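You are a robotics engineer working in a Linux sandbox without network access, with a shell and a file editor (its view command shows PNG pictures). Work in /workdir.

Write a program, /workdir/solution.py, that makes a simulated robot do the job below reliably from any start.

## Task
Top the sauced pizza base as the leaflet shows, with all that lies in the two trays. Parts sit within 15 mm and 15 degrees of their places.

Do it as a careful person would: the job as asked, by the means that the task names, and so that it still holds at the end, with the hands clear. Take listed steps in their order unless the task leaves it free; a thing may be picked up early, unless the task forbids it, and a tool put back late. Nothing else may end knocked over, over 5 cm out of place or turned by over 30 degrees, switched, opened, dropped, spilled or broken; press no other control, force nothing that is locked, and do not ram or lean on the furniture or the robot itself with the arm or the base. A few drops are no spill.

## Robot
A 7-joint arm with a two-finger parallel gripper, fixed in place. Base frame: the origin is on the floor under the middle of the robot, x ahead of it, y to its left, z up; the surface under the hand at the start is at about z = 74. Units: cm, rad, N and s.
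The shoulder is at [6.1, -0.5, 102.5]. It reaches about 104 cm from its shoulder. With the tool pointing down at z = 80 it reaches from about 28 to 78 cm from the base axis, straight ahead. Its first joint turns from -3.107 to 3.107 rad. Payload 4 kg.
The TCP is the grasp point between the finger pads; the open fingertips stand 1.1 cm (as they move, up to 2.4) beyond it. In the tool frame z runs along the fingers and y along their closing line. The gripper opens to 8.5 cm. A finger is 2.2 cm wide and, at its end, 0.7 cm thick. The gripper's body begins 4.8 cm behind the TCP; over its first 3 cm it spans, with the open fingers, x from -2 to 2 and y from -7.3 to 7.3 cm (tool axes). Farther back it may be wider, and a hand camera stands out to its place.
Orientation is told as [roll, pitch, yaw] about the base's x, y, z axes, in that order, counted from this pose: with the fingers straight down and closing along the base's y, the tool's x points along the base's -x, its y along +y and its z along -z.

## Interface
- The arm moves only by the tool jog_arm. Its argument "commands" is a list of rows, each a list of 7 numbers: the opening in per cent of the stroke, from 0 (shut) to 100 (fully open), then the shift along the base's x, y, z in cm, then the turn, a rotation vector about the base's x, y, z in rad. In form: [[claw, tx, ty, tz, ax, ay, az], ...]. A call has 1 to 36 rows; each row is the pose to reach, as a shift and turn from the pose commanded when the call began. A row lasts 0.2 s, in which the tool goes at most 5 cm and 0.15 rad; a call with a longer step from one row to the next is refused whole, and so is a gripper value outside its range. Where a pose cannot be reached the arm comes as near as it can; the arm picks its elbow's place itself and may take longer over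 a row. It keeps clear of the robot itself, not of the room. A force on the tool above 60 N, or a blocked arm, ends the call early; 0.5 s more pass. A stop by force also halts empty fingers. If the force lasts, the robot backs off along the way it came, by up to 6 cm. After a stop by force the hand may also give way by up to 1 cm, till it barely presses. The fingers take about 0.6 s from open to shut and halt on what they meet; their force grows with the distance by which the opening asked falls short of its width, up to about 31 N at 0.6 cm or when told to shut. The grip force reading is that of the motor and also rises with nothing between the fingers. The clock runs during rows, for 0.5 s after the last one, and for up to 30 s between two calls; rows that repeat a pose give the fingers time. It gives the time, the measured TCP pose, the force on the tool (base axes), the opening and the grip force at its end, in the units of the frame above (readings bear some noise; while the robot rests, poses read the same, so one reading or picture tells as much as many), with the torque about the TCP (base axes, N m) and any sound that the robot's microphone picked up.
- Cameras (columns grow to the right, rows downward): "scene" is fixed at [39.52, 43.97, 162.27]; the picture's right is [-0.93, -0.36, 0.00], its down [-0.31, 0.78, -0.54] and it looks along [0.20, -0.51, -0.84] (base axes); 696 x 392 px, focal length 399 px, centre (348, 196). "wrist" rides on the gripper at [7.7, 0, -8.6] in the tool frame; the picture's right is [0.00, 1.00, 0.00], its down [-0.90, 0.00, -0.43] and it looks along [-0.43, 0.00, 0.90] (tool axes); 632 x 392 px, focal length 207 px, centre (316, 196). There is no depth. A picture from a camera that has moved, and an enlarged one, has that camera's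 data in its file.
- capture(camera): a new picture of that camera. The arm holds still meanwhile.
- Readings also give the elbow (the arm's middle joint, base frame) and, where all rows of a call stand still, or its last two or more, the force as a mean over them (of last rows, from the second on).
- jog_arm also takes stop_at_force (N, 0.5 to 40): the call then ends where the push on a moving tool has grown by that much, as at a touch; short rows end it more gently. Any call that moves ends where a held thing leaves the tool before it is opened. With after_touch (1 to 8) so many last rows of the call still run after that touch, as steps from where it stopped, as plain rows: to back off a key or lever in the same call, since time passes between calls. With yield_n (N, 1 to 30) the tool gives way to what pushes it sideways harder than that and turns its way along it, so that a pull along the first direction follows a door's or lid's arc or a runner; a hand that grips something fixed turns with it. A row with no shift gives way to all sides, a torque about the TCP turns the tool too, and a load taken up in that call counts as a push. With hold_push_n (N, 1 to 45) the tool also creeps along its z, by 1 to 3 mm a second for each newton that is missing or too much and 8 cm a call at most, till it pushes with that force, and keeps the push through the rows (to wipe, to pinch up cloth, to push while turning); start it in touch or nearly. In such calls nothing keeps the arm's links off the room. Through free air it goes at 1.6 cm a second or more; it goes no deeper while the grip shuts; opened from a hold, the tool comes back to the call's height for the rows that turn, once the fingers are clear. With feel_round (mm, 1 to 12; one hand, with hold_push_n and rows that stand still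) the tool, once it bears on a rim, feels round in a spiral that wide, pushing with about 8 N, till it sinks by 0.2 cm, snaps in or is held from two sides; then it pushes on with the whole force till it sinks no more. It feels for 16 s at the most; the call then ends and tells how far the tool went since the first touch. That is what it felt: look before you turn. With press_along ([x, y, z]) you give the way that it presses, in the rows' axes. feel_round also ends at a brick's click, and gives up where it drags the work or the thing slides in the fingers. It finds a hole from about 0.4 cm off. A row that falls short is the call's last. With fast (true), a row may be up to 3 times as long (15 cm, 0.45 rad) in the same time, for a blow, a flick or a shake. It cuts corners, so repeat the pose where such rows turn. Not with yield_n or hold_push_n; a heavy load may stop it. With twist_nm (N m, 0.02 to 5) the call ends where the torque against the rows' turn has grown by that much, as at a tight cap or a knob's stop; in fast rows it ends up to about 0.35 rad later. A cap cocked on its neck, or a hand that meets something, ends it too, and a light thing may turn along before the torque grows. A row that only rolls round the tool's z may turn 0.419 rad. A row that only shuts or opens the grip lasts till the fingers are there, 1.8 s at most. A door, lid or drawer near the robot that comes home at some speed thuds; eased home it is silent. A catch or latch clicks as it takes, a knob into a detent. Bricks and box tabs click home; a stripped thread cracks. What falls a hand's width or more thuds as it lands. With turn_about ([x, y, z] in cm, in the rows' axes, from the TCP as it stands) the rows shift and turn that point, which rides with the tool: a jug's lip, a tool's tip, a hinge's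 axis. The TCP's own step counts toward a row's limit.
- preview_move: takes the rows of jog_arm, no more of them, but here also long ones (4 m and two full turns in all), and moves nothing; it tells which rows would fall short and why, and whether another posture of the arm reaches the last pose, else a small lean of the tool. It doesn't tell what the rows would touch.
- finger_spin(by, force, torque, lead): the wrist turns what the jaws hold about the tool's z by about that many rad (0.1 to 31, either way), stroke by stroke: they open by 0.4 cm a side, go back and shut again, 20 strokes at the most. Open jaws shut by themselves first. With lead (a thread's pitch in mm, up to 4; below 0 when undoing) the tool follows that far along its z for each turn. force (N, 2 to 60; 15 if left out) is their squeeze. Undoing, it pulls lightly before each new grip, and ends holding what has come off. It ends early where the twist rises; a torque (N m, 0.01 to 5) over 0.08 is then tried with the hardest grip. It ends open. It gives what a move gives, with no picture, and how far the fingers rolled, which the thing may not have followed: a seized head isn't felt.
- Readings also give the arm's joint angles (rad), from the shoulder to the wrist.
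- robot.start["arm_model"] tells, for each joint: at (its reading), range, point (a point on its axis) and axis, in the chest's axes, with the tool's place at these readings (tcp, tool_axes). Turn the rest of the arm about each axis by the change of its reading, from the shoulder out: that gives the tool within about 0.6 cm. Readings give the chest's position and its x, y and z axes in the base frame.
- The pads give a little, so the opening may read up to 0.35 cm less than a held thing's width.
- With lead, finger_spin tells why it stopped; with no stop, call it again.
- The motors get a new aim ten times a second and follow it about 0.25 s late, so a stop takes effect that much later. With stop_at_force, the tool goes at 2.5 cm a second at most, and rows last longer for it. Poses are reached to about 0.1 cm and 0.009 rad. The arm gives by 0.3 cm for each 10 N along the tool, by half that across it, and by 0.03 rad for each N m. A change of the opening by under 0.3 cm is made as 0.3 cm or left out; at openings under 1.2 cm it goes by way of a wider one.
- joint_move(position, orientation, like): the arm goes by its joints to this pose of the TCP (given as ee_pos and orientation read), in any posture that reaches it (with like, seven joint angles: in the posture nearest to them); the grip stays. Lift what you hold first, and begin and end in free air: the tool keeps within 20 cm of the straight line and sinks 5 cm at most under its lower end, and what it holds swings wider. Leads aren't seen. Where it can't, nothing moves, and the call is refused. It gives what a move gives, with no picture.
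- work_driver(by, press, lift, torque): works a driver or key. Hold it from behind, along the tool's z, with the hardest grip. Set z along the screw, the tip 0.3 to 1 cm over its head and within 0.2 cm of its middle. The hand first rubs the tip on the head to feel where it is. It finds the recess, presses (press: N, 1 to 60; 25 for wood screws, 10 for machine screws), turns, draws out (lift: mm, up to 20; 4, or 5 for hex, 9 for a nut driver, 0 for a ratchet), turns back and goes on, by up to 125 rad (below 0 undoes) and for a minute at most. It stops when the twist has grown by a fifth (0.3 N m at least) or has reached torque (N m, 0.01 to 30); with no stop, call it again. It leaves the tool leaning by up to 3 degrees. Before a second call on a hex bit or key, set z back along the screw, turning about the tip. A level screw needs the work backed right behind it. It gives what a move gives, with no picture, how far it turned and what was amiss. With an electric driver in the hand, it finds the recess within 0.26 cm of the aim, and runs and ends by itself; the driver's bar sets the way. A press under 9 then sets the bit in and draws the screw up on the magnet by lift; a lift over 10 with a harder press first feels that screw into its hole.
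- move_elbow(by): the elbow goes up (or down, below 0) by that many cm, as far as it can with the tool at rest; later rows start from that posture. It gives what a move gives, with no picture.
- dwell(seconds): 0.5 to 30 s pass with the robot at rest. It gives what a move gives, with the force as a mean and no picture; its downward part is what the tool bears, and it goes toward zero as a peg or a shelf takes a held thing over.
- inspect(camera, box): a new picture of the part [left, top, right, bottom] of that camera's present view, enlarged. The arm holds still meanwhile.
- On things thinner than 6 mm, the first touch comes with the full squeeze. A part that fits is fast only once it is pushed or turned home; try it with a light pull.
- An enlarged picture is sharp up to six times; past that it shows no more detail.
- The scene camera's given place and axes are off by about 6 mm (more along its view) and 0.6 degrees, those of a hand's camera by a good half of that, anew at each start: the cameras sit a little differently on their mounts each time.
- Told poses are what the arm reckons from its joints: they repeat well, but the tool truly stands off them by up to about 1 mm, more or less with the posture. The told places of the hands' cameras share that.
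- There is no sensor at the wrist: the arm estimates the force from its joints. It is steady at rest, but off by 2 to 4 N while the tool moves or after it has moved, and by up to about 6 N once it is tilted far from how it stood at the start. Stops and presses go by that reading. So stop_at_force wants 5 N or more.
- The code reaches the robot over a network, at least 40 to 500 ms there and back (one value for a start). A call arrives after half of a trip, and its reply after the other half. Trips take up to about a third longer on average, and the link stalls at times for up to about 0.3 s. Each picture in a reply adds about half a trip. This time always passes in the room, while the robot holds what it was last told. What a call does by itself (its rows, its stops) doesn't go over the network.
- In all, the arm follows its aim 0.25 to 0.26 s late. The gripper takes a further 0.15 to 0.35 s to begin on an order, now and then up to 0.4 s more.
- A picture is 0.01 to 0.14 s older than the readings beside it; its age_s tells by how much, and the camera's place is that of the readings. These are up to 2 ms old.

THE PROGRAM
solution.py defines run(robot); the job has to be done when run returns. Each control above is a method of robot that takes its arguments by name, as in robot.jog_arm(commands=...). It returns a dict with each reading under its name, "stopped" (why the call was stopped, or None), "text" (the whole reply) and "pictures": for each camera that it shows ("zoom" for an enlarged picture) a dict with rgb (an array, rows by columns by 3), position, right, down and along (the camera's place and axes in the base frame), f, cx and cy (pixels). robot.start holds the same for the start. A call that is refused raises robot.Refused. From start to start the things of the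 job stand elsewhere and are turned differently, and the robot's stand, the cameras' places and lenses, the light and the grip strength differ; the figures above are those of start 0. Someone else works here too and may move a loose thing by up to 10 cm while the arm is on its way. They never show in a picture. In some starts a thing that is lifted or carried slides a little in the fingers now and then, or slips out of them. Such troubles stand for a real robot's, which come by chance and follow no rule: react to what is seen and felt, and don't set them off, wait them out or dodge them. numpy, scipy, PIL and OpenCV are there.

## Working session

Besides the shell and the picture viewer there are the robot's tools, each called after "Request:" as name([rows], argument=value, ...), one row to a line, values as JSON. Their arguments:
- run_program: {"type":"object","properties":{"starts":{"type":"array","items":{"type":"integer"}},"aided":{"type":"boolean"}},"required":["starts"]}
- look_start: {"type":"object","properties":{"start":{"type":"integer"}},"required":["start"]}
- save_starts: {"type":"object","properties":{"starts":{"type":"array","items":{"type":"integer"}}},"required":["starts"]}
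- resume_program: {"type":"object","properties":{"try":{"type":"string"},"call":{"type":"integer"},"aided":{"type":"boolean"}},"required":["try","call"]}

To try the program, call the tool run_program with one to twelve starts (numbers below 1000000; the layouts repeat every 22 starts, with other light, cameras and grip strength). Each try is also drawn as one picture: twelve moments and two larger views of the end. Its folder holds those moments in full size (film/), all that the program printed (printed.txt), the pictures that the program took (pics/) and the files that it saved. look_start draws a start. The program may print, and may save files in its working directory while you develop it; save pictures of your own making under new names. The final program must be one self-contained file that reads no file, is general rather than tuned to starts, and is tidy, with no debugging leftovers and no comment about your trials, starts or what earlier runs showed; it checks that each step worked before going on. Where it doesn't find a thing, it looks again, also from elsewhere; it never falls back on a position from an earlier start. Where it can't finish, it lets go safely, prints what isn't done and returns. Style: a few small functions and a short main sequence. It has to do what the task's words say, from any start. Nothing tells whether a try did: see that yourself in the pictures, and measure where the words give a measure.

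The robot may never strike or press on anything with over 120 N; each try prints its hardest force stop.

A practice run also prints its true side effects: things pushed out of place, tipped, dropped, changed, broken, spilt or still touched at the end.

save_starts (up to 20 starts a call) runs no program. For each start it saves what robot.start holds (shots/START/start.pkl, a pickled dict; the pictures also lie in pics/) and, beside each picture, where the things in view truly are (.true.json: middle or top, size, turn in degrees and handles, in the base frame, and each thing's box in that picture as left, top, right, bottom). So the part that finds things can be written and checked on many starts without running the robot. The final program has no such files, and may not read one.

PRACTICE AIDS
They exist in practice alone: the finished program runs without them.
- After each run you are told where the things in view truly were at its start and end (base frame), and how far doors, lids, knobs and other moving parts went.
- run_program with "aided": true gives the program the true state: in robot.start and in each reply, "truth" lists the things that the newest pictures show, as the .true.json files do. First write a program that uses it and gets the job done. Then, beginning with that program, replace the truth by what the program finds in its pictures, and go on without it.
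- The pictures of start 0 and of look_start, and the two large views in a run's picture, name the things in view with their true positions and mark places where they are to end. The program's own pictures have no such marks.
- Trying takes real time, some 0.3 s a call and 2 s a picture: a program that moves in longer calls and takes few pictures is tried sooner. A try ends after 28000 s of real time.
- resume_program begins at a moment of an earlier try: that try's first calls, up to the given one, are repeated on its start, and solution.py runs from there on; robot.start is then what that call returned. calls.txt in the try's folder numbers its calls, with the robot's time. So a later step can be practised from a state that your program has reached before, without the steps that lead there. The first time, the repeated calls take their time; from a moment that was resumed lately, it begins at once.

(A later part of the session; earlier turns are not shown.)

```bash
cd /workdir; grep -H "^feel_tray\|FORCE" runs/035_*/trace.txt; ls runs | tail -8; cat dev/main.py
```

```text
runs/035_start15/trace.txt:feel_tray#37 z 75.79
runs/035_start27/trace.txt:feel_tray#39 z 75.87
runs/035_start36/trace.txt:feel_tray#37 z 75.82
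runs/035_start39/trace.txt:feel_tray#37 z 75.85
034_start13
034_start15
034_start44
034_start47
035_start15
035_start27
035_start36
035_start39
"""Top the sauced pizza base as the HOUSE PIZZA leaflet shows.

Parts are found by their round outlines in the hand camera's pictures. They are soft, so each
is taken with the widest opening at which the fingers just feel it.
Lengths are in cm, angles in rad and forces in N, in the robot's base frame.
"""
from collections import Counter, namedtuple

import cv2
import numpy as np
from scipy.optimize import least_squares
from scipy.spatial.transform import Rotation

# outline: height of the round edge that the camera sees; wall: height of a side that merges with
# the top in a picture; width: first opening tried for the grip; squeeze: grip force that carries
# the part; tip_gap: height of the fingertips over the part's foot.
Kind = namedtuple("Kind", "name radius height outline wall width squeeze tip_gap")
TOMATO = Kind("tomato slice", 2.5, 1.0, 1.0, 0.0, 4.95, 0.5, 0.25)
MOZZARELLA = Kind("mozzarella slice", 1.75, 1.2, 1.2, 0.0, 3.54, 0.5, 0.3)
SAUSAGE = Kind("sausage ball", 1.5, 2.6, 1.65, 0.0, 3.08, 0.5, 0.7)
OLIVE = Kind("olive half", 1.06, 1.2, 0.6, 1.2, 2.08, 0.45, 0.3)

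# The leaflet's steps. A place lies at a distance and bearing from the base's middle and at a
# level over the sauce; "jaws" is the bearing of the closing line that leaves the fingers room.
Place = namedtuple("Place", "kind distance bearing level jaws")
QUARTER = np.pi / 2
STACKS = [(d, i * QUARTER) for d, i in ((7.2, 3), (0.0, 0.5), (7.2, 2), (7.2, 0), (7.2, 1))]
STEPS = (
    [Place(TOMATO, d, b, 0.0, b + QUARTER) for d, b in STACKS],
    [Place(MOZZARELLA, d, -b, TOMATO.height, b + QUARTER) for d, b in STACKS],
    [Place(SAUSAGE, 8.0, i * QUARTER, 0.0, i * QUARTER) for i in (0.5, 1.5, 3.5, 2.5)],
    [Place(OLIVE, 0.0, 0.0, TOMATO.height + MOZZARELLA.height, QUARTER)],
)

SAUCE_RADIUS, BASE_RADIUS, RIM_DISTANCE = 10.65, 12.1, 15.5
SAUCE_OVER_TRAY, TRAY_OVER_BOARD = 0.7, 0.4
BOARD_HALF = (16.0, 42.0)
STROKE, HALF_FINGER = 8.5, 1.1
PIXELS_PER_CM = 10
TOOL_DOWN = np.diag([-1.0, 1.0, -1.0])
ELBOW_UP = [0.0, 0.5, 0.0, 1.5, 0.0, 1.2, 0.0]
TOUCH = 6.0
# How near its place a part must lie when it is put down, and later on.
SEATED, BELONGS = 0.75, 1.3
TRIES = 12
# Where to look for loose parts: ahead and to the left of the board's middle, and from what height.
SEARCH_VIEWS = [(0, 0, 20), (0, 24, 22), (0, -24, 22), (0, 0, 13), (-4, 26, 13), (-4, -26, 13),
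                (4, 14, 15), (4, -14, 15), (-8, 0, 15), (4, 32, 15), (4, -32, 15)]


class Unfinished(Exception):
    """The job cannot be carried on."""


def unit(angle):
    return np.array([np.cos(angle), np.sin(angle)])


def gap(a, b):
    """Level distance between two points."""
    return float(np.hypot(a[0] - b[0], a[1] - b[1]))


def tip_length(opening, lean):
    """How far the lowest corner of the fingertips stands under the TCP."""
    along = np.interp(opening, [2, 3, 4, 5, 6, 7, 8.5], [2.41, 2.35, 2.23, 2.07, 1.86, 1.6, 1.08])
    return along * np.cos(lean) + HALF_FINGER * np.sin(lean)


# ---------------------------------------------------------------- the arm

class Arm:
    """Moves the tool, given by its position, its yaw and its lean about the closing line."""

    def __init__(self, robot):
        self.robot = robot
        self.opening = STROKE
        self.camera_error = np.zeros(6)
        model = robot.start["arm_model"]
        shoulder, elbow, wrist = np.array(model["point"])[[1, 3, 5]]
        self.shoulder = shoulder + robot.start["chest position"]
        self.reach = np.linalg.norm(elbow - shoulder) + np.linalg.norm(wrist - elbow) - 2.5
        self.hand_length = np.linalg.norm(wrist - model["tcp"])
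        self.take_reading(robot.start)

    def take_reading(self, reading):
        """Count further moves from the pose that was measured."""
        self.reading, self.picture = reading, None
        self.position = np.array(reading["ee_pos"])
        self.angles = np.array(reading["orientation"])
        self.angles[2] %= 2 * np.pi

    @property
    def yaw(self):
        return self.angles[2]

    @property
    def lean(self):
        return self.angles[1]

    def move(self, position, yaw=None, lean=None, speed=18.0, **options):
        """Go in a straight line, starting and ending gently; tell whether the tool got there."""
        position = np.array(position, float)
        angles = np.array([0.0, self.lean if lean is None else lean, self.yaw if yaw is None else yaw])
        shift, turn = position - self.position, angles - self.angles
        count = int(1.6 * max(np.linalg.norm(shift) / (0.2 * speed), np.linalg.norm(turn) / 0.145)) + 1
        if count > 36:
            _, half_lean, half_yaw = self.angles + turn / 2
            return (self.move(self.position + shift / 2, half_yaw, half_lean, speed, **options)
                    and self.move(position, angles[2], angles[1], speed, **options))
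        back = Rotation.from_euler("xyz", self.angles).inv()
        rows = [[100 * self.opening / STROKE, *(shift * t),
                 *(Rotation.from_euler("xyz", self.angles + turn * t) * back).as_rotvec()]
                for t in (1 - np.cos(np.pi * np.arange(1, count + 1) / count)) / 2]
        self.take_reading(self.robot.jog_arm(commands=np.array(rows).tolist(), **options))
        arrived = not self.reading["stopped"] and np.linalg.norm(self.position - position) < 0.5
        if arrived:
            self.position, self.angles = position, angles
        return arrived

    def move_z(self, z, **options):
        return self.move([*self.position[:2], z], **options)

    def lower(self, position, speed):
        """Go down till the tool is there or touches. The force is noisy, so a touch must come twice."""
        return any(self.move(position, speed=speed, stop_at_force=TOUCH) for _ in range(2))

    def set_opening(self, opening):
        self.opening, self.picture = opening, None
        self.reading = self.robot.jog_arm(commands=[[100 * opening / STROKE, 0, 0, 0, 0, 0, 0]])
        if self.reading["stopped"]:
            self.take_reading(self.reading)

    def feels(self, force):
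        """Whether the grip force, which flickers, is at least this on average."""
        forces = [self.reading["grasp_force"]]
        if forces[0] < force / 3:
            return False
        forces += [self.robot.dwell(seconds=0.5)["grasp_force"] for _ in range(2)]
        return np.mean(forces) >= force

    def raise_elbow(self, position):
        """Go by the joints to a posture that leaves the wrist free to turn both ways."""
        try:
            self.take_reading(self.robot.joint_move(position=[float(v) for v in position],
                                                    orientation=[0.0, 0.0, np.pi], like=ELBOW_UP))
        except self.robot.Refused:
            self.move(position, np.pi, 0.0)

    def outward_yaw(self, point):
        """The yaw at which the camera stands on the far side of the fingers."""
        return np.pi + np.arctan2(point[1] - self.shoulder[1], point[0] - self.shoulder[0])

    def lean_to_reach(self, point, yaw):
        """The least lean that brings a point within reach, or None."""
        for lean in np.arange(0, 0.55, 0.03):
            wrist = point + self.hand_length * np.append(np.sin(lean) * unit(yaw), np.cos(lean))
            if np.linalg.norm(wrist - self.shoulder) < self.reach:
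                return lean
        return None

    def look(self):
        """The hand camera's picture from the present pose."""
        if self.picture is None:
            self.picture = self.robot.capture(camera="wrist")["pictures"]["wrist"]
        tool = Rotation.from_euler("xyz", self.reading["orientation"]).as_matrix() @ TOOL_DOWN
        return corrected({**self.picture, "tool": tool}, self.camera_error)


# ---------------------------------------------------------------- seeing

def corrected(picture, error):
    """The picture with its camera shifted and turned by an error given in the tool's axes."""
    turn = Rotation.from_rotvec(picture["tool"] @ error[3:])
    axes = {name: turn.apply(picture[name]) for name in ("right", "down", "along")}
    return {**picture, **axes, "position": picture["position"] + picture["tool"] @ error[:3]}


def project(picture, points):
    rays = np.asarray(points) - picture["position"]
    scale = picture["f"] / np.maximum(rays @ picture["along"], 1e-3)
    return picture["cx"] + scale * (rays @ picture["right"]), picture["cy"] + scale * (rays @ picture["down"])


def on_level(picture, pixel, z):
    """Where the ray through a pixel meets the height z."""
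    ray = (picture["along"] + picture["right"] * (pixel[0] - picture["cx"]) / picture["f"]
           + picture["down"] * (pixel[1] - picture["cy"]) / picture["f"])
    return picture["position"] + ray * (z - picture["position"][2]) / ray[2]


def top_view(picture, middle, half, z):
    """The level z seen from straight above: its colours, its points and which are in view."""
    steps = np.arange(-round(half * PIXELS_PER_CM), round(half * PIXELS_PER_CM) + 1) / PIXELS_PER_CM
    points = np.stack(np.meshgrid(middle[0] + steps, middle[1] + steps, [z], indexing="ij"), -1)[:, :, 0]
    u, v = (np.float32(c - 0.5) for c in project(picture, points))
    rgb = np.float32(picture["rgb"])
    grey = rgb[(rgb.min(2) > 0.75 * rgb.max(2)) & (rgb.min(2) > 60) & (rgb.max(2) < 245)]
    if len(grey):
        rgb *= grey.mean() / grey.mean(0)
    rows, columns = rgb.shape[:2]
    seen = (u > 1) & (u < columns - 2) & (v > 1) & (v < 0.72 * rows)
    return cv2.remap(rgb, u, v, cv2.INTER_LINEAR, borderMode=cv2.BORDER_REPLICATE), points, seen


def edges(image, seen):
    """Edges as complex numbers: the angle is twice their normal's, the size nears 1 where sharp."""
    smooth = cv2.GaussianBlur(16 * np.sqrt(image), (0, 0), 1.0)
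    slope = (cv2.Sobel(smooth, -1, 0, 1) + 1j * cv2.Sobel(smooth, -1, 1, 0)) / 8
    return seen * (slope ** 2).sum(2) / ((np.abs(slope) ** 2).sum(2) + 2.5 ** 2)


def find_circles(image, points, seen, radius, least_score, least_seen, smear=(0.0, 0.0)):
    """Scores and middles, best first, of the circles of a radius, drawn out both ways by `smear`."""
    length, way = np.hypot(*smear), np.exp(1j * np.arctan2(smear[1], smear[0]))
    size = int((radius + length) * PIXELS_PER_CM) + 4
    x, y = np.mgrid[-size:size + 1, -size:size + 1] / PIXELS_PER_CM
    spoke = x + 1j * y
    spoke -= way * np.clip((spoke / way).real, -length, length)
    ring = np.exp(-0.5 * ((np.abs(spoke) - radius) / 0.12) ** 2)
    ring /= ring.sum()
    wanted, found = ring * np.exp(2j * np.angle(spoke)), edges(image, seen)

    def summed(field, kernel):
        return cv2.filter2D(np.float32(field), -1, np.float32(kernel), borderType=cv2.BORDER_CONSTANT)

    score = summed(found.real, wanted.real) + summed(found.imag, wanted.imag)
    score /= np.maximum(summed(seen, ring), least_seen)
    circles = []
    for i, j in np.argwhere((score == cv2.dilate(score, np.ones((17, 17)))) & (score > least_score)):
        near = np.s_[max(i - 5, 0):i + 6, max(j - 5, 0):j + 6]
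        weight = np.maximum(score[near] - 0.85 * score[i, j], 0)
        circles.append((score[i, j], np.tensordot(weight, points[near], 2) / weight.sum()))
    return sorted(circles, key=lambda circle: -circle[0])


def ring_colour(image, points, middle, inner, outer):
    distance = np.hypot(points[..., 0] - middle[0], points[..., 1] - middle[1])
    return np.median(image[(distance >= inner) & (distance < outer)], axis=0) + 1


def looks_like(kind, sharp, inside, ring, rim, around):
    """Whether the colours in and around an outline fit the kind; a sharp outline outweighs glare."""
    red, green, blue = {TOMATO: rim, MOZZARELLA: ring}.get(kind, inside)
    if kind is TOMATO:
        return sharp or (red > 1.1 * green and green - blue < 0.4 * (red - green))
    if kind is MOZZARELLA:
        return red < 1.1 * green and green > 0.8 * around[1]
    if kind is SAUSAGE:
        return 1.25 * green < red < 2.0 * green and green - blue > 0.28 * (red - green)
    return red < 1.35 * green and rim[0] < (1.1 if sharp else 0.88) * around[0]


def find_parts(picture, kind, middle, half, foot_z, least_score=0.55):
    """Middles of the outlines of a kind's parts that stand at foot_z, the nearest first."""
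    image, points, seen = top_view(picture, middle, half + 1.5 * kind.radius, foot_z + kind.outline)
    sight_line = points.mean((0, 1)) - picture["position"]
    smear = kind.wall / 2 * sight_line[:2] / sight_line[2]
    parts = []
    for score, at in find_circles(image, points, seen, kind.radius, least_score, 0.85, smear):
        colours = [ring_colour(image, points, at, a * kind.radius, b * kind.radius)
                   for a, b in ((0, 0.8), (0.6, 0.85), (0.8, 0.95), (1.1, 1.35))]
        if gap(at, middle) < half and looks_like(kind, score > 0.72, *colours):
            parts.append(at)
    return sorted(parts, key=lambda at: gap(at, middle))


def find_sauce(picture, middle, half, z, least_seen=0.6):
    """The score and middle of the sauced circle, or None."""
    image, points, seen = top_view(picture, middle, half + BASE_RADIUS, z)
    for score, at in find_circles(image, points, seen, SAUCE_RADIUS, 0.55, least_seen):
        inside, crust = (ring_colour(image[seen], points[seen], at, SAUCE_RADIUS + a, SAUCE_RADIUS + b)
                         for a, b in ((-0.9, -0.3), (0.3, 0.9)))
        if inside[0] / inside[1] > 1.3 * crust[0] / crust[1]:
            return score, at
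    return None


def sight(picture, kind, at, half, least_score):
    """The picture with the part nearest to a guess, which may be off in height too; or None."""
    for rise in (0.0, 1.0, 2.0, -1.0):
        parts = find_parts(picture, kind, at, half, at[2] - kind.outline + rise, least_score)
        if parts:
            return picture, parts[0]
    return None


def triangulate(first, second):
    """The point where two sightings cross, or None if they miss each other."""
    def apart(z):
        one, other = (on_level(picture, project(picture, at), z) for picture, at in (first, second))
        return one - other, (one + other) / 2

    z = first[1][2]
    miss, rate = apart(z)[0], apart(z + 1)[0] - apart(z)[0]
    miss, point = apart(z - miss @ rate / (rate @ rate))
    return point if np.linalg.norm(miss) < 0.4 else None


# ---------------------------------------------------------------- the work place

class Bench:
    """What is known of the base, the trays and the places that are filled."""

    def __init__(self, middle):
        self.base = self.board = middle[:2]
        self.tray_z = middle[2] - SAUCE_OVER_TRAY
        self.turn = 0.0
        self.filled = []
        self.failed_grips = []

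    @property
< truncated lines 326-333 >
...ar a point lies short of the trays' near rims."""
        return RIM_DISTANCE - abs((point[:2] - self.board) @ unit(self.turn + QUARTER))

    def levels_at(self, point):
        """The heights at which a part may lie flat round a point, the lowest first."""
        if gap(point, self.base) < BASE_RADIUS:
            return [self.sauce_z + step[0].level for step in (STEPS[0], STEPS[1], STEPS[3])]
        return [self.tray_z - TRAY_OVER_BOARD, self.tray_z] if self.to_rim(point) > 0 else [self.tray_z]

    def foot_under(self, kind, at):
        """The foot of a part sighted at a point, set on the level that bears it if there is one."""
        foot = at - [0, 0, kind.outline]
        level = min(self.levels_at(foot), key=lambda z: abs(z - foot[2]))
        if abs(level - foot[2]) < 0.3 or foot[2] < level < self.sauce_z:
            foot[2] = level
        return foot

    def wall_at(self, kind, point):
        """For a part between sauce and tray, the bearing that keeps off both crust and rim; else None."""
        (x, y), out, to_rim = point[:2] - self.base, gap(point, self.base), self.to_rim(point)
        if out < SAUCE_RADIUS or to_rim < -0.8 * kind.radius:
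            return None
        by_rim, by_crust = (max(room - HALF_FINGER, 0.01) for room in (to_rim, out - BASE_RADIUS))
        tangent = (np.arctan2(y, x) - self.turn) % np.pi - QUARTER
        return self.turn + tangent * by_rim / (by_rim + by_crust)

    def beside(self, ahead, left):
        return self.board + ahead * unit(self.turn) + left * unit(self.turn + QUARTER)

    def on_board(self, point):
        return all(abs((point[:2] - self.board) @ unit(self.turn + i * QUARTER)) < BOARD_HALF[i] for i in (0, 1))

    def is_loose(self, kind, picture, at):
        """Whether a part that a picture shows is none of those that lie in their places."""
        feet = [self.foot(place) for place in self.filled if place.kind is kind]
        return all(gap(on_level(picture, project(picture, at), foot[2] + kind.outline), foot) > BELONGS
                   for foot in feet)

    def failed_yaws(self, kind, point):
        """The yaws at which the part round a point could not be taken."""
        return [yaw for other, at, yaw in self.failed_grips if other is kind and gap(at, point) < 1.5]

    def clear_z(self):
        """A height that clears the crust and every part that may be passed."""
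        tops = [self.foot(place)[2] + place.kind.height for place in self.filled]
        return max([self.tray_z + SAUSAGE.height] + tops) + 0.9


def look_down(arm, bench, point, height=22.0, yaw=np.pi):
    """A picture of the things round a point, from a height over the trays."""
    target = np.append(point[:2] + 4 * unit(yaw), bench.tray_z + height)
    if arm.position[2] < bench.clear_z() + 4:
        arm.move_z(bench.clear_z() + 5)
    if np.linalg.norm(target - arm.position) > 1.5 or abs(yaw - arm.yaw) > 0.05:
        arm.move(target, yaw, 0.0)
    if abs(arm.reading["joint angles"][2]) > 0.4 and yaw == np.pi and height > 20:
        arm.raise_elbow(arm.position)
    return arm.look()


def find_bench(arm):
    """Find the base from high over the table, and the way the board lies."""
    arm.move_z(max(arm.position[2], 110.0))
    for spot in ((54, 5), (52, 28), (52, -22), (40, 5), (60, 5)):
        arm.raise_elbow([*spot, 112.0])
        picture = arm.look()
        found = [find_sauce(picture, spot, 32, z) for z in np.arange(72.0, 82.0, 0.75)]
        if any(found):
            bench = Bench(max(filter(None, found), key=lambda circle: circle[0])[1])
            image, points, seen = top_view(picture, bench.base, 38, bench.tray_z)
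            seen &= np.abs(points[..., 0] - bench.base[0]) < BOARD_HALF[0]
            bench.turn = np.angle((edges(image, seen) ** 2).sum()) / 4
            return bench
    raise Unfinished("the pizza base was not found")


def calibrate(arm, bench):
    """Fit the camera's seat on the hand and the trays' height to views of the slices."""
    tracks = []
    for left, yaw in ((-24, 2 * QUARTER), (-14, QUARTER), (14, 3 * QUARTER), (24, 2 * QUARTER), (0, 2 * QUARTER)):
        picture = look_down(arm, bench, bench.beside(0, left), 20.0 if left else 26.0, yaw)
        for kind in (TOMATO, MOZZARELLA):
            for at in filter(bench.on_board, find_parts(picture, kind, bench.board, 42, bench.tray_z)):
                track = next((t for t in tracks if t[0] is kind and gap(t[1], at) < 2.5), None)
                if track is None:
                    track = (kind, at, [])
                    tracks.append(track)
                track[2].append((picture, project(picture, at)))

    def disagreement(values):
        error = np.insert(values[:5], 2, 0.0)
        misses = [0.03 * error / [0.4, 0.4, 0.4, 0.008, 0.008, 0.008]]
        for kind, _, sightings in tracks:
            points = np.array([on_level(corrected(picture, error), pixel, values[5] + kind.outline)
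                               for picture, pixel in sightings])
            misses.append((points - points.mean(0)).ravel())
        return np.concatenate(misses)

    if sum(len(track[2]) > 1 for track in tracks) < 3:
        raise Unfinished("too few slices were found in the trays")
    fit = least_squares(disagreement, [0, 0, 0, 0, 0, bench.tray_z], loss="soft_l1", f_scale=0.1)
    arm.camera_error, bench.tray_z = np.insert(fit.x[:5], 2, 0.0), fit.x[5]


def feel_tray(arm, bench):
    """Touch the tray beside a slice till two measures agree, so that heights hold for the fingertips."""
    heights = [bench.tray_z]
    for _ in range(TRIES):
        part = find_loose(arm, bench, TOMATO)
        if part is None:
            break
        if approach(arm, bench, TOMATO, part) is not None:
            tip = tip_length(arm.opening, arm.lean)
            if not arm.lower([*arm.position[:2], bench.tray_z + tip - 2.0], speed=0.8):
                heights.append(arm.position[2] - tip + 0.03)
        let_go(arm, bench, TOMATO)
        if any(abs(heights[-1] - other) < 0.25 for other in heights[:-1]):
            arm.camera_error[2] -= heights[-1] - bench.tray_z
            bench.tray_z, bench.failed_grips = heights[-1], []
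            return
        bench.failed_grips.append((TOMATO, part, arm.yaw))
    raise Unfinished("the tray could not be felt")


def watch_base(bench, picture, least_seen=0.6):
    """Bring the base's position up to date; a partial view counts only if it shows a clear shift."""
    sauce = find_sauce(picture, bench.base, 12, bench.sauce_z, least_seen)
    if sauce and (least_seen > 0.5 or gap(sauce[1], bench.base) > 1.0):
        bench.base = sauce[1][:2]


def is_seated(arm, bench, place, limit):
    """Whether a part lies in its place, looking from elsewhere if it isn't seen."""
    for height, yaw in ((20.0, np.pi), (14.0, 1.3 * np.pi), (17.0, 0.7 * np.pi)):
        picture = look_down(arm, bench, bench.base, height, yaw)
        watch_base(bench, picture)
        foot = bench.foot(place)
        if find_parts(picture, place.kind, foot, limit, foot[2], least_score=0.48):
            return True
    return False


def find_loose(arm, bench, kind):
    """A part of a kind that is in no place yet, or None: near ones first, awkward ones last."""
    def failures(at):
        return len(bench.failed_yaws(kind, at))

    awkward = []
    for ahead, left, height in SEARCH_VIEWS:
        spot = bench.beside(ahead, left)
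        picture = look_down(arm, bench, spot, height)
        parts = [at for level in [bench.tray_z] + bench.levels_at(bench.base)
                 for at in find_parts(picture, kind, spot, 45 if level == bench.tray_z else 25, level)
                 if level in bench.levels_at(at) and bench.on_board(at) and bench.is_loose(kind, picture, at)]
        for at in sorted(parts, key=lambda at: gap(at, bench.base) + at[2]):
            if failures(at) < 2:
                return at
            awkward.append(at)
    return min(awkward, key=failures, default=None)


# ---------------------------------------------------------------- picking and placing

def grip_pose(arm, bench, kind, picture, at):
    """The yaw and lean, within reach, at which the fingers find bare ground or close along a wall."""
    image, points, seen = top_view(picture, at, 6, at[2] - kind.outline + 0.4)
    clutter = np.abs(edges(image, seen)) ** 2
    offset = points[..., :2] - at[:2]
    wall = bench.wall_at(kind, at)
    choices = []
    for swing in np.radians(np.arange(-90, 91, 5)):
        yaw = arm.outward_yaw(at) + swing
        lean = arm.lean_to_reach(at + [0, 0, 8], yaw)
        if lean is not None:
            across, along = np.abs(offset @ unit(yaw)), np.abs(offset @ unit(yaw + QUARTER))
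            under = (across < 1.4) & (along > kind.radius + 0.5) & (along < arm.opening / 2 + 1.1)
            repeats = sum(abs(np.sin(yaw - other)) < 0.4 for other in bench.failed_yaws(kind, at))
            askew = 0.0 if wall is None else abs(np.cos(yaw - wall))
            cost = clutter[under].mean() + 0.04 * abs(swing) + 0.5 * lean + 0.2 * repeats + 1.5 * askew
            choices.append((cost, yaw, lean))
    return min(choices)[1:] if choices else None


def approach(arm, bench, kind, at):
    """Bring the open fingers just over a part; give the middle of its foot, or None."""
    arm.opening = 2 * kind.radius + 1.3
    hover_z = bench.clear_z() + 5
    yaw = arm.outward_yaw(at)
    failures = len(bench.failed_yaws(kind, at))
    least_score = 0.5 - 0.1 * min(failures, 2)
    spot = np.append(at[:2] + (6.5 + 1.5 * (failures % 3)) * unit(yaw), hover_z)
    arm.move(spot, yaw, arm.lean_to_reach(spot, yaw) or 0.0)
    from_above = sight(arm.look(), kind, at, 3.0, least_score)
    pose = from_above and grip_pose(arm, bench, kind, *from_above)
    if not pose or not arm.move([*from_above[1][:2], hover_z], *pose):
        return None
    aslant = sight(arm.look(), kind, from_above[1], 2.2, least_score)
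    rough = aslant and triangulate(from_above, aslant)
    if rough is None or not -1.6 < rough[2] - kind.outline - bench.tray_z < 4.0:
        return None
    rough = bench.foot_under(kind, rough)
    over = rough + [0, 0, kind.height + 0.8 + tip_length(arm.opening, arm.lean)]
    if not arm.lower(over, speed=2.5):
        return None
    close = sight(arm.look(), kind, rough + [0, 0, kind.outline], 1.0, least_score)
    at = close and triangulate(from_above, close)
    foot = None if at is None else bench.foot_under(kind, at)
    return foot if foot is not None and np.linalg.norm(foot - rough) < 0.9 else None


def grip(arm, kind, width):
    """Close the fingers to a slightly smaller opening each time, till they just hold the part.

    The jaws make no small changes, so they open between two tries.
    """
    for opening in width - np.arange(0, 0.55, 0.02):
        arm.set_opening(opening)
        if arm.feels(kind.squeeze):
            return True
        arm.set_opening(opening + 0.5)
    return False


def holds(arm, kind, drop):
    """Whether the part is in the hand, its foot `drop` under the TCP: felt, or else seen.

    The fingers hide some of its outline, which only a tomato needs to tell it from the sauce.
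    """
    least_score = 0.5 if kind is TOMATO else 0.25
    return arm.feels(0.3) or bool(find_parts(arm.look(), kind, arm.position, 1.0, arm.position[2] - drop, least_score))


def carry(arm, kind, drop, foot, yaw=None, speed=12.0):
    """Bring the held part's foot to a point; tell whether it is still in the hand there."""
    for _ in range(4):
        arrived = arm.move(np.add(foot, [0, 0, drop]), yaw, speed=speed)
        if not holds(arm, kind, drop):
            return False
        if arrived:
            return True
    return False


def pick(arm, bench, kind, at):
    """Grip a part and lift it; give how far its foot hangs under the TCP, or None."""
    foot = approach(arm, bench, kind, at)
    if foot is None:
        return None
    drop = max(kind.tip_gap, bench.tray_z + 0.15 - foot[2]) + tip_length(kind.width, arm.lean)
    arm.move([*foot[:2], arm.position[2]])
    if not arm.lower(foot + [0, 0, drop], speed=1.2):
        arm.move_z(arm.position[2] + 0.35)
        too_high = arm.position[2] - foot[2] - drop
        if too_high > 0.4:
            return None
        drop += too_high
    if not grip(arm, kind, kind.width - 0.02 * min(len(bench.failed_yaws(kind, at)), 3)):
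        return None
    return drop if carry(arm, kind, drop, [*foot[:2], max(bench.clear_z(), foot[2] + 1)], speed=5.0) else None


def put(arm, bench, place, drop):
    """Carry the held part over its place and lower it; tell whether it got there in the hand."""
    yaw = place.jaws + bench.turn + QUARTER
    yaw += np.pi * round((np.pi + 0.05 * (arm.yaw - np.pi) - yaw) / np.pi)
    for _ in range(3):
        foot = bench.foot(place)
        if not carry(arm, place.kind, drop, [*foot[:2], max(bench.clear_z(), arm.position[2] - drop)], yaw):
            return False
        watch_base(bench, arm.look(), least_seen=0.25)
        if gap(foot, bench.foot(place)) < 0.1:
            break
    arm.lower(foot + [0, 0, drop + 0.08], speed=2.0)
    return True


def let_go(arm, bench, kind):
    """Open the fingers and draw them straight up."""
    arm.set_opening(max(arm.opening, 2 * kind.radius + 1.0))
    if arm.position[2] < bench.clear_z() + 4:
        arm.move_z(bench.clear_z() + 5, speed=8.0)


def fill(arm, bench, place):
    """Put a part into a place; tell whether it was seen to lie there."""
    for _ in range(TRIES):
        at = find_loose(arm, bench, place.kind)
        if at is None:
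            break
        drop = pick(arm, bench, place.kind, at)
        if drop is None:
            bench.failed_grips.append((place.kind, at, arm.yaw))
        lowered = drop is not None and put(arm, bench, place, drop)
        let_go(arm, bench, place.kind)
        if lowered and is_seated(arm, bench, place, SEATED):
            bench.filled.append(place)
            return True
    return False


def mend(arm, bench):
    """Look over all that is placed and put back what has left its place; tell whether all is well."""
    for place in list(bench.filled):
        if not is_seated(arm, bench, place, BELONGS):
            bench.filled.remove(place)
            if not fill(arm, bench, place):
                return False
    return True


def report(filled):
    missing = Counter(place.kind.name for step in STEPS for place in step if place not in filled)
    for name, count in missing.items():
        print(f"Not done: {count} x {name} not in place.")
    if not missing:
        print("The pizza is topped.")


def run(robot):
    arm = Arm(robot)
    try:
        bench = find_bench(arm)
        calibrate(arm, bench)
        feel_tray(arm, bench)
    except Unfinished as reason:
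        print(f"Not begun: {reason}.")
        report([])
        return
    for step in STEPS:
        if not (all(fill(arm, bench, place) for place in step) and mend(arm, bench)):
            break
    report(bench.filled)
```

```bash
cd /workdir; cp dev/main.py solution.py; cp dev/main.py dev/main_v6.py; sed -n 322,336p solution.py; awk 'length>120' solution.py | wc -l; python -m pyflakes solution.py 2>&1 | head; python -c "import ast;ast.parse(open('solution.py').read())"; grep -n "truth\|open(\|print(" solution.py; wc -l solution.py
```

```text
    def levels_at(self, point):
        """The heights at which a part may lie flat round a point, the lowest first."""
        if gap(point, self.base) < BASE_RADIUS:
            return [self.sauce_z + step[0].level for step in (STEPS[0], STEPS[1], STEPS[3])]
        return [self.tray_z - TRAY_OVER_BOARD, self.tray_z] if self.to_rim(point) > 0 else [self.tray_z]

    def foot_under(self, kind, at):
        """The foot of a part sighted at a point, set on the level that bears it if there is one."""
        foot = at - [0, 0, kind.outline]
        level = min(self.levels_at(foot), key=lambda z: abs(z - foot[2]))
        if abs(level - foot[2]) < 0.3 or foot[2] < level < self.sauce_z:
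            foot[2] = level
        return foot

0
python3.13: No module named pyflakes
633:        print(f"Not done: {count} x {name} not in place.")
635:        print("The pizza is topped.")
645:        print(f"Not begun: {reason}.")
651 solution.py
```

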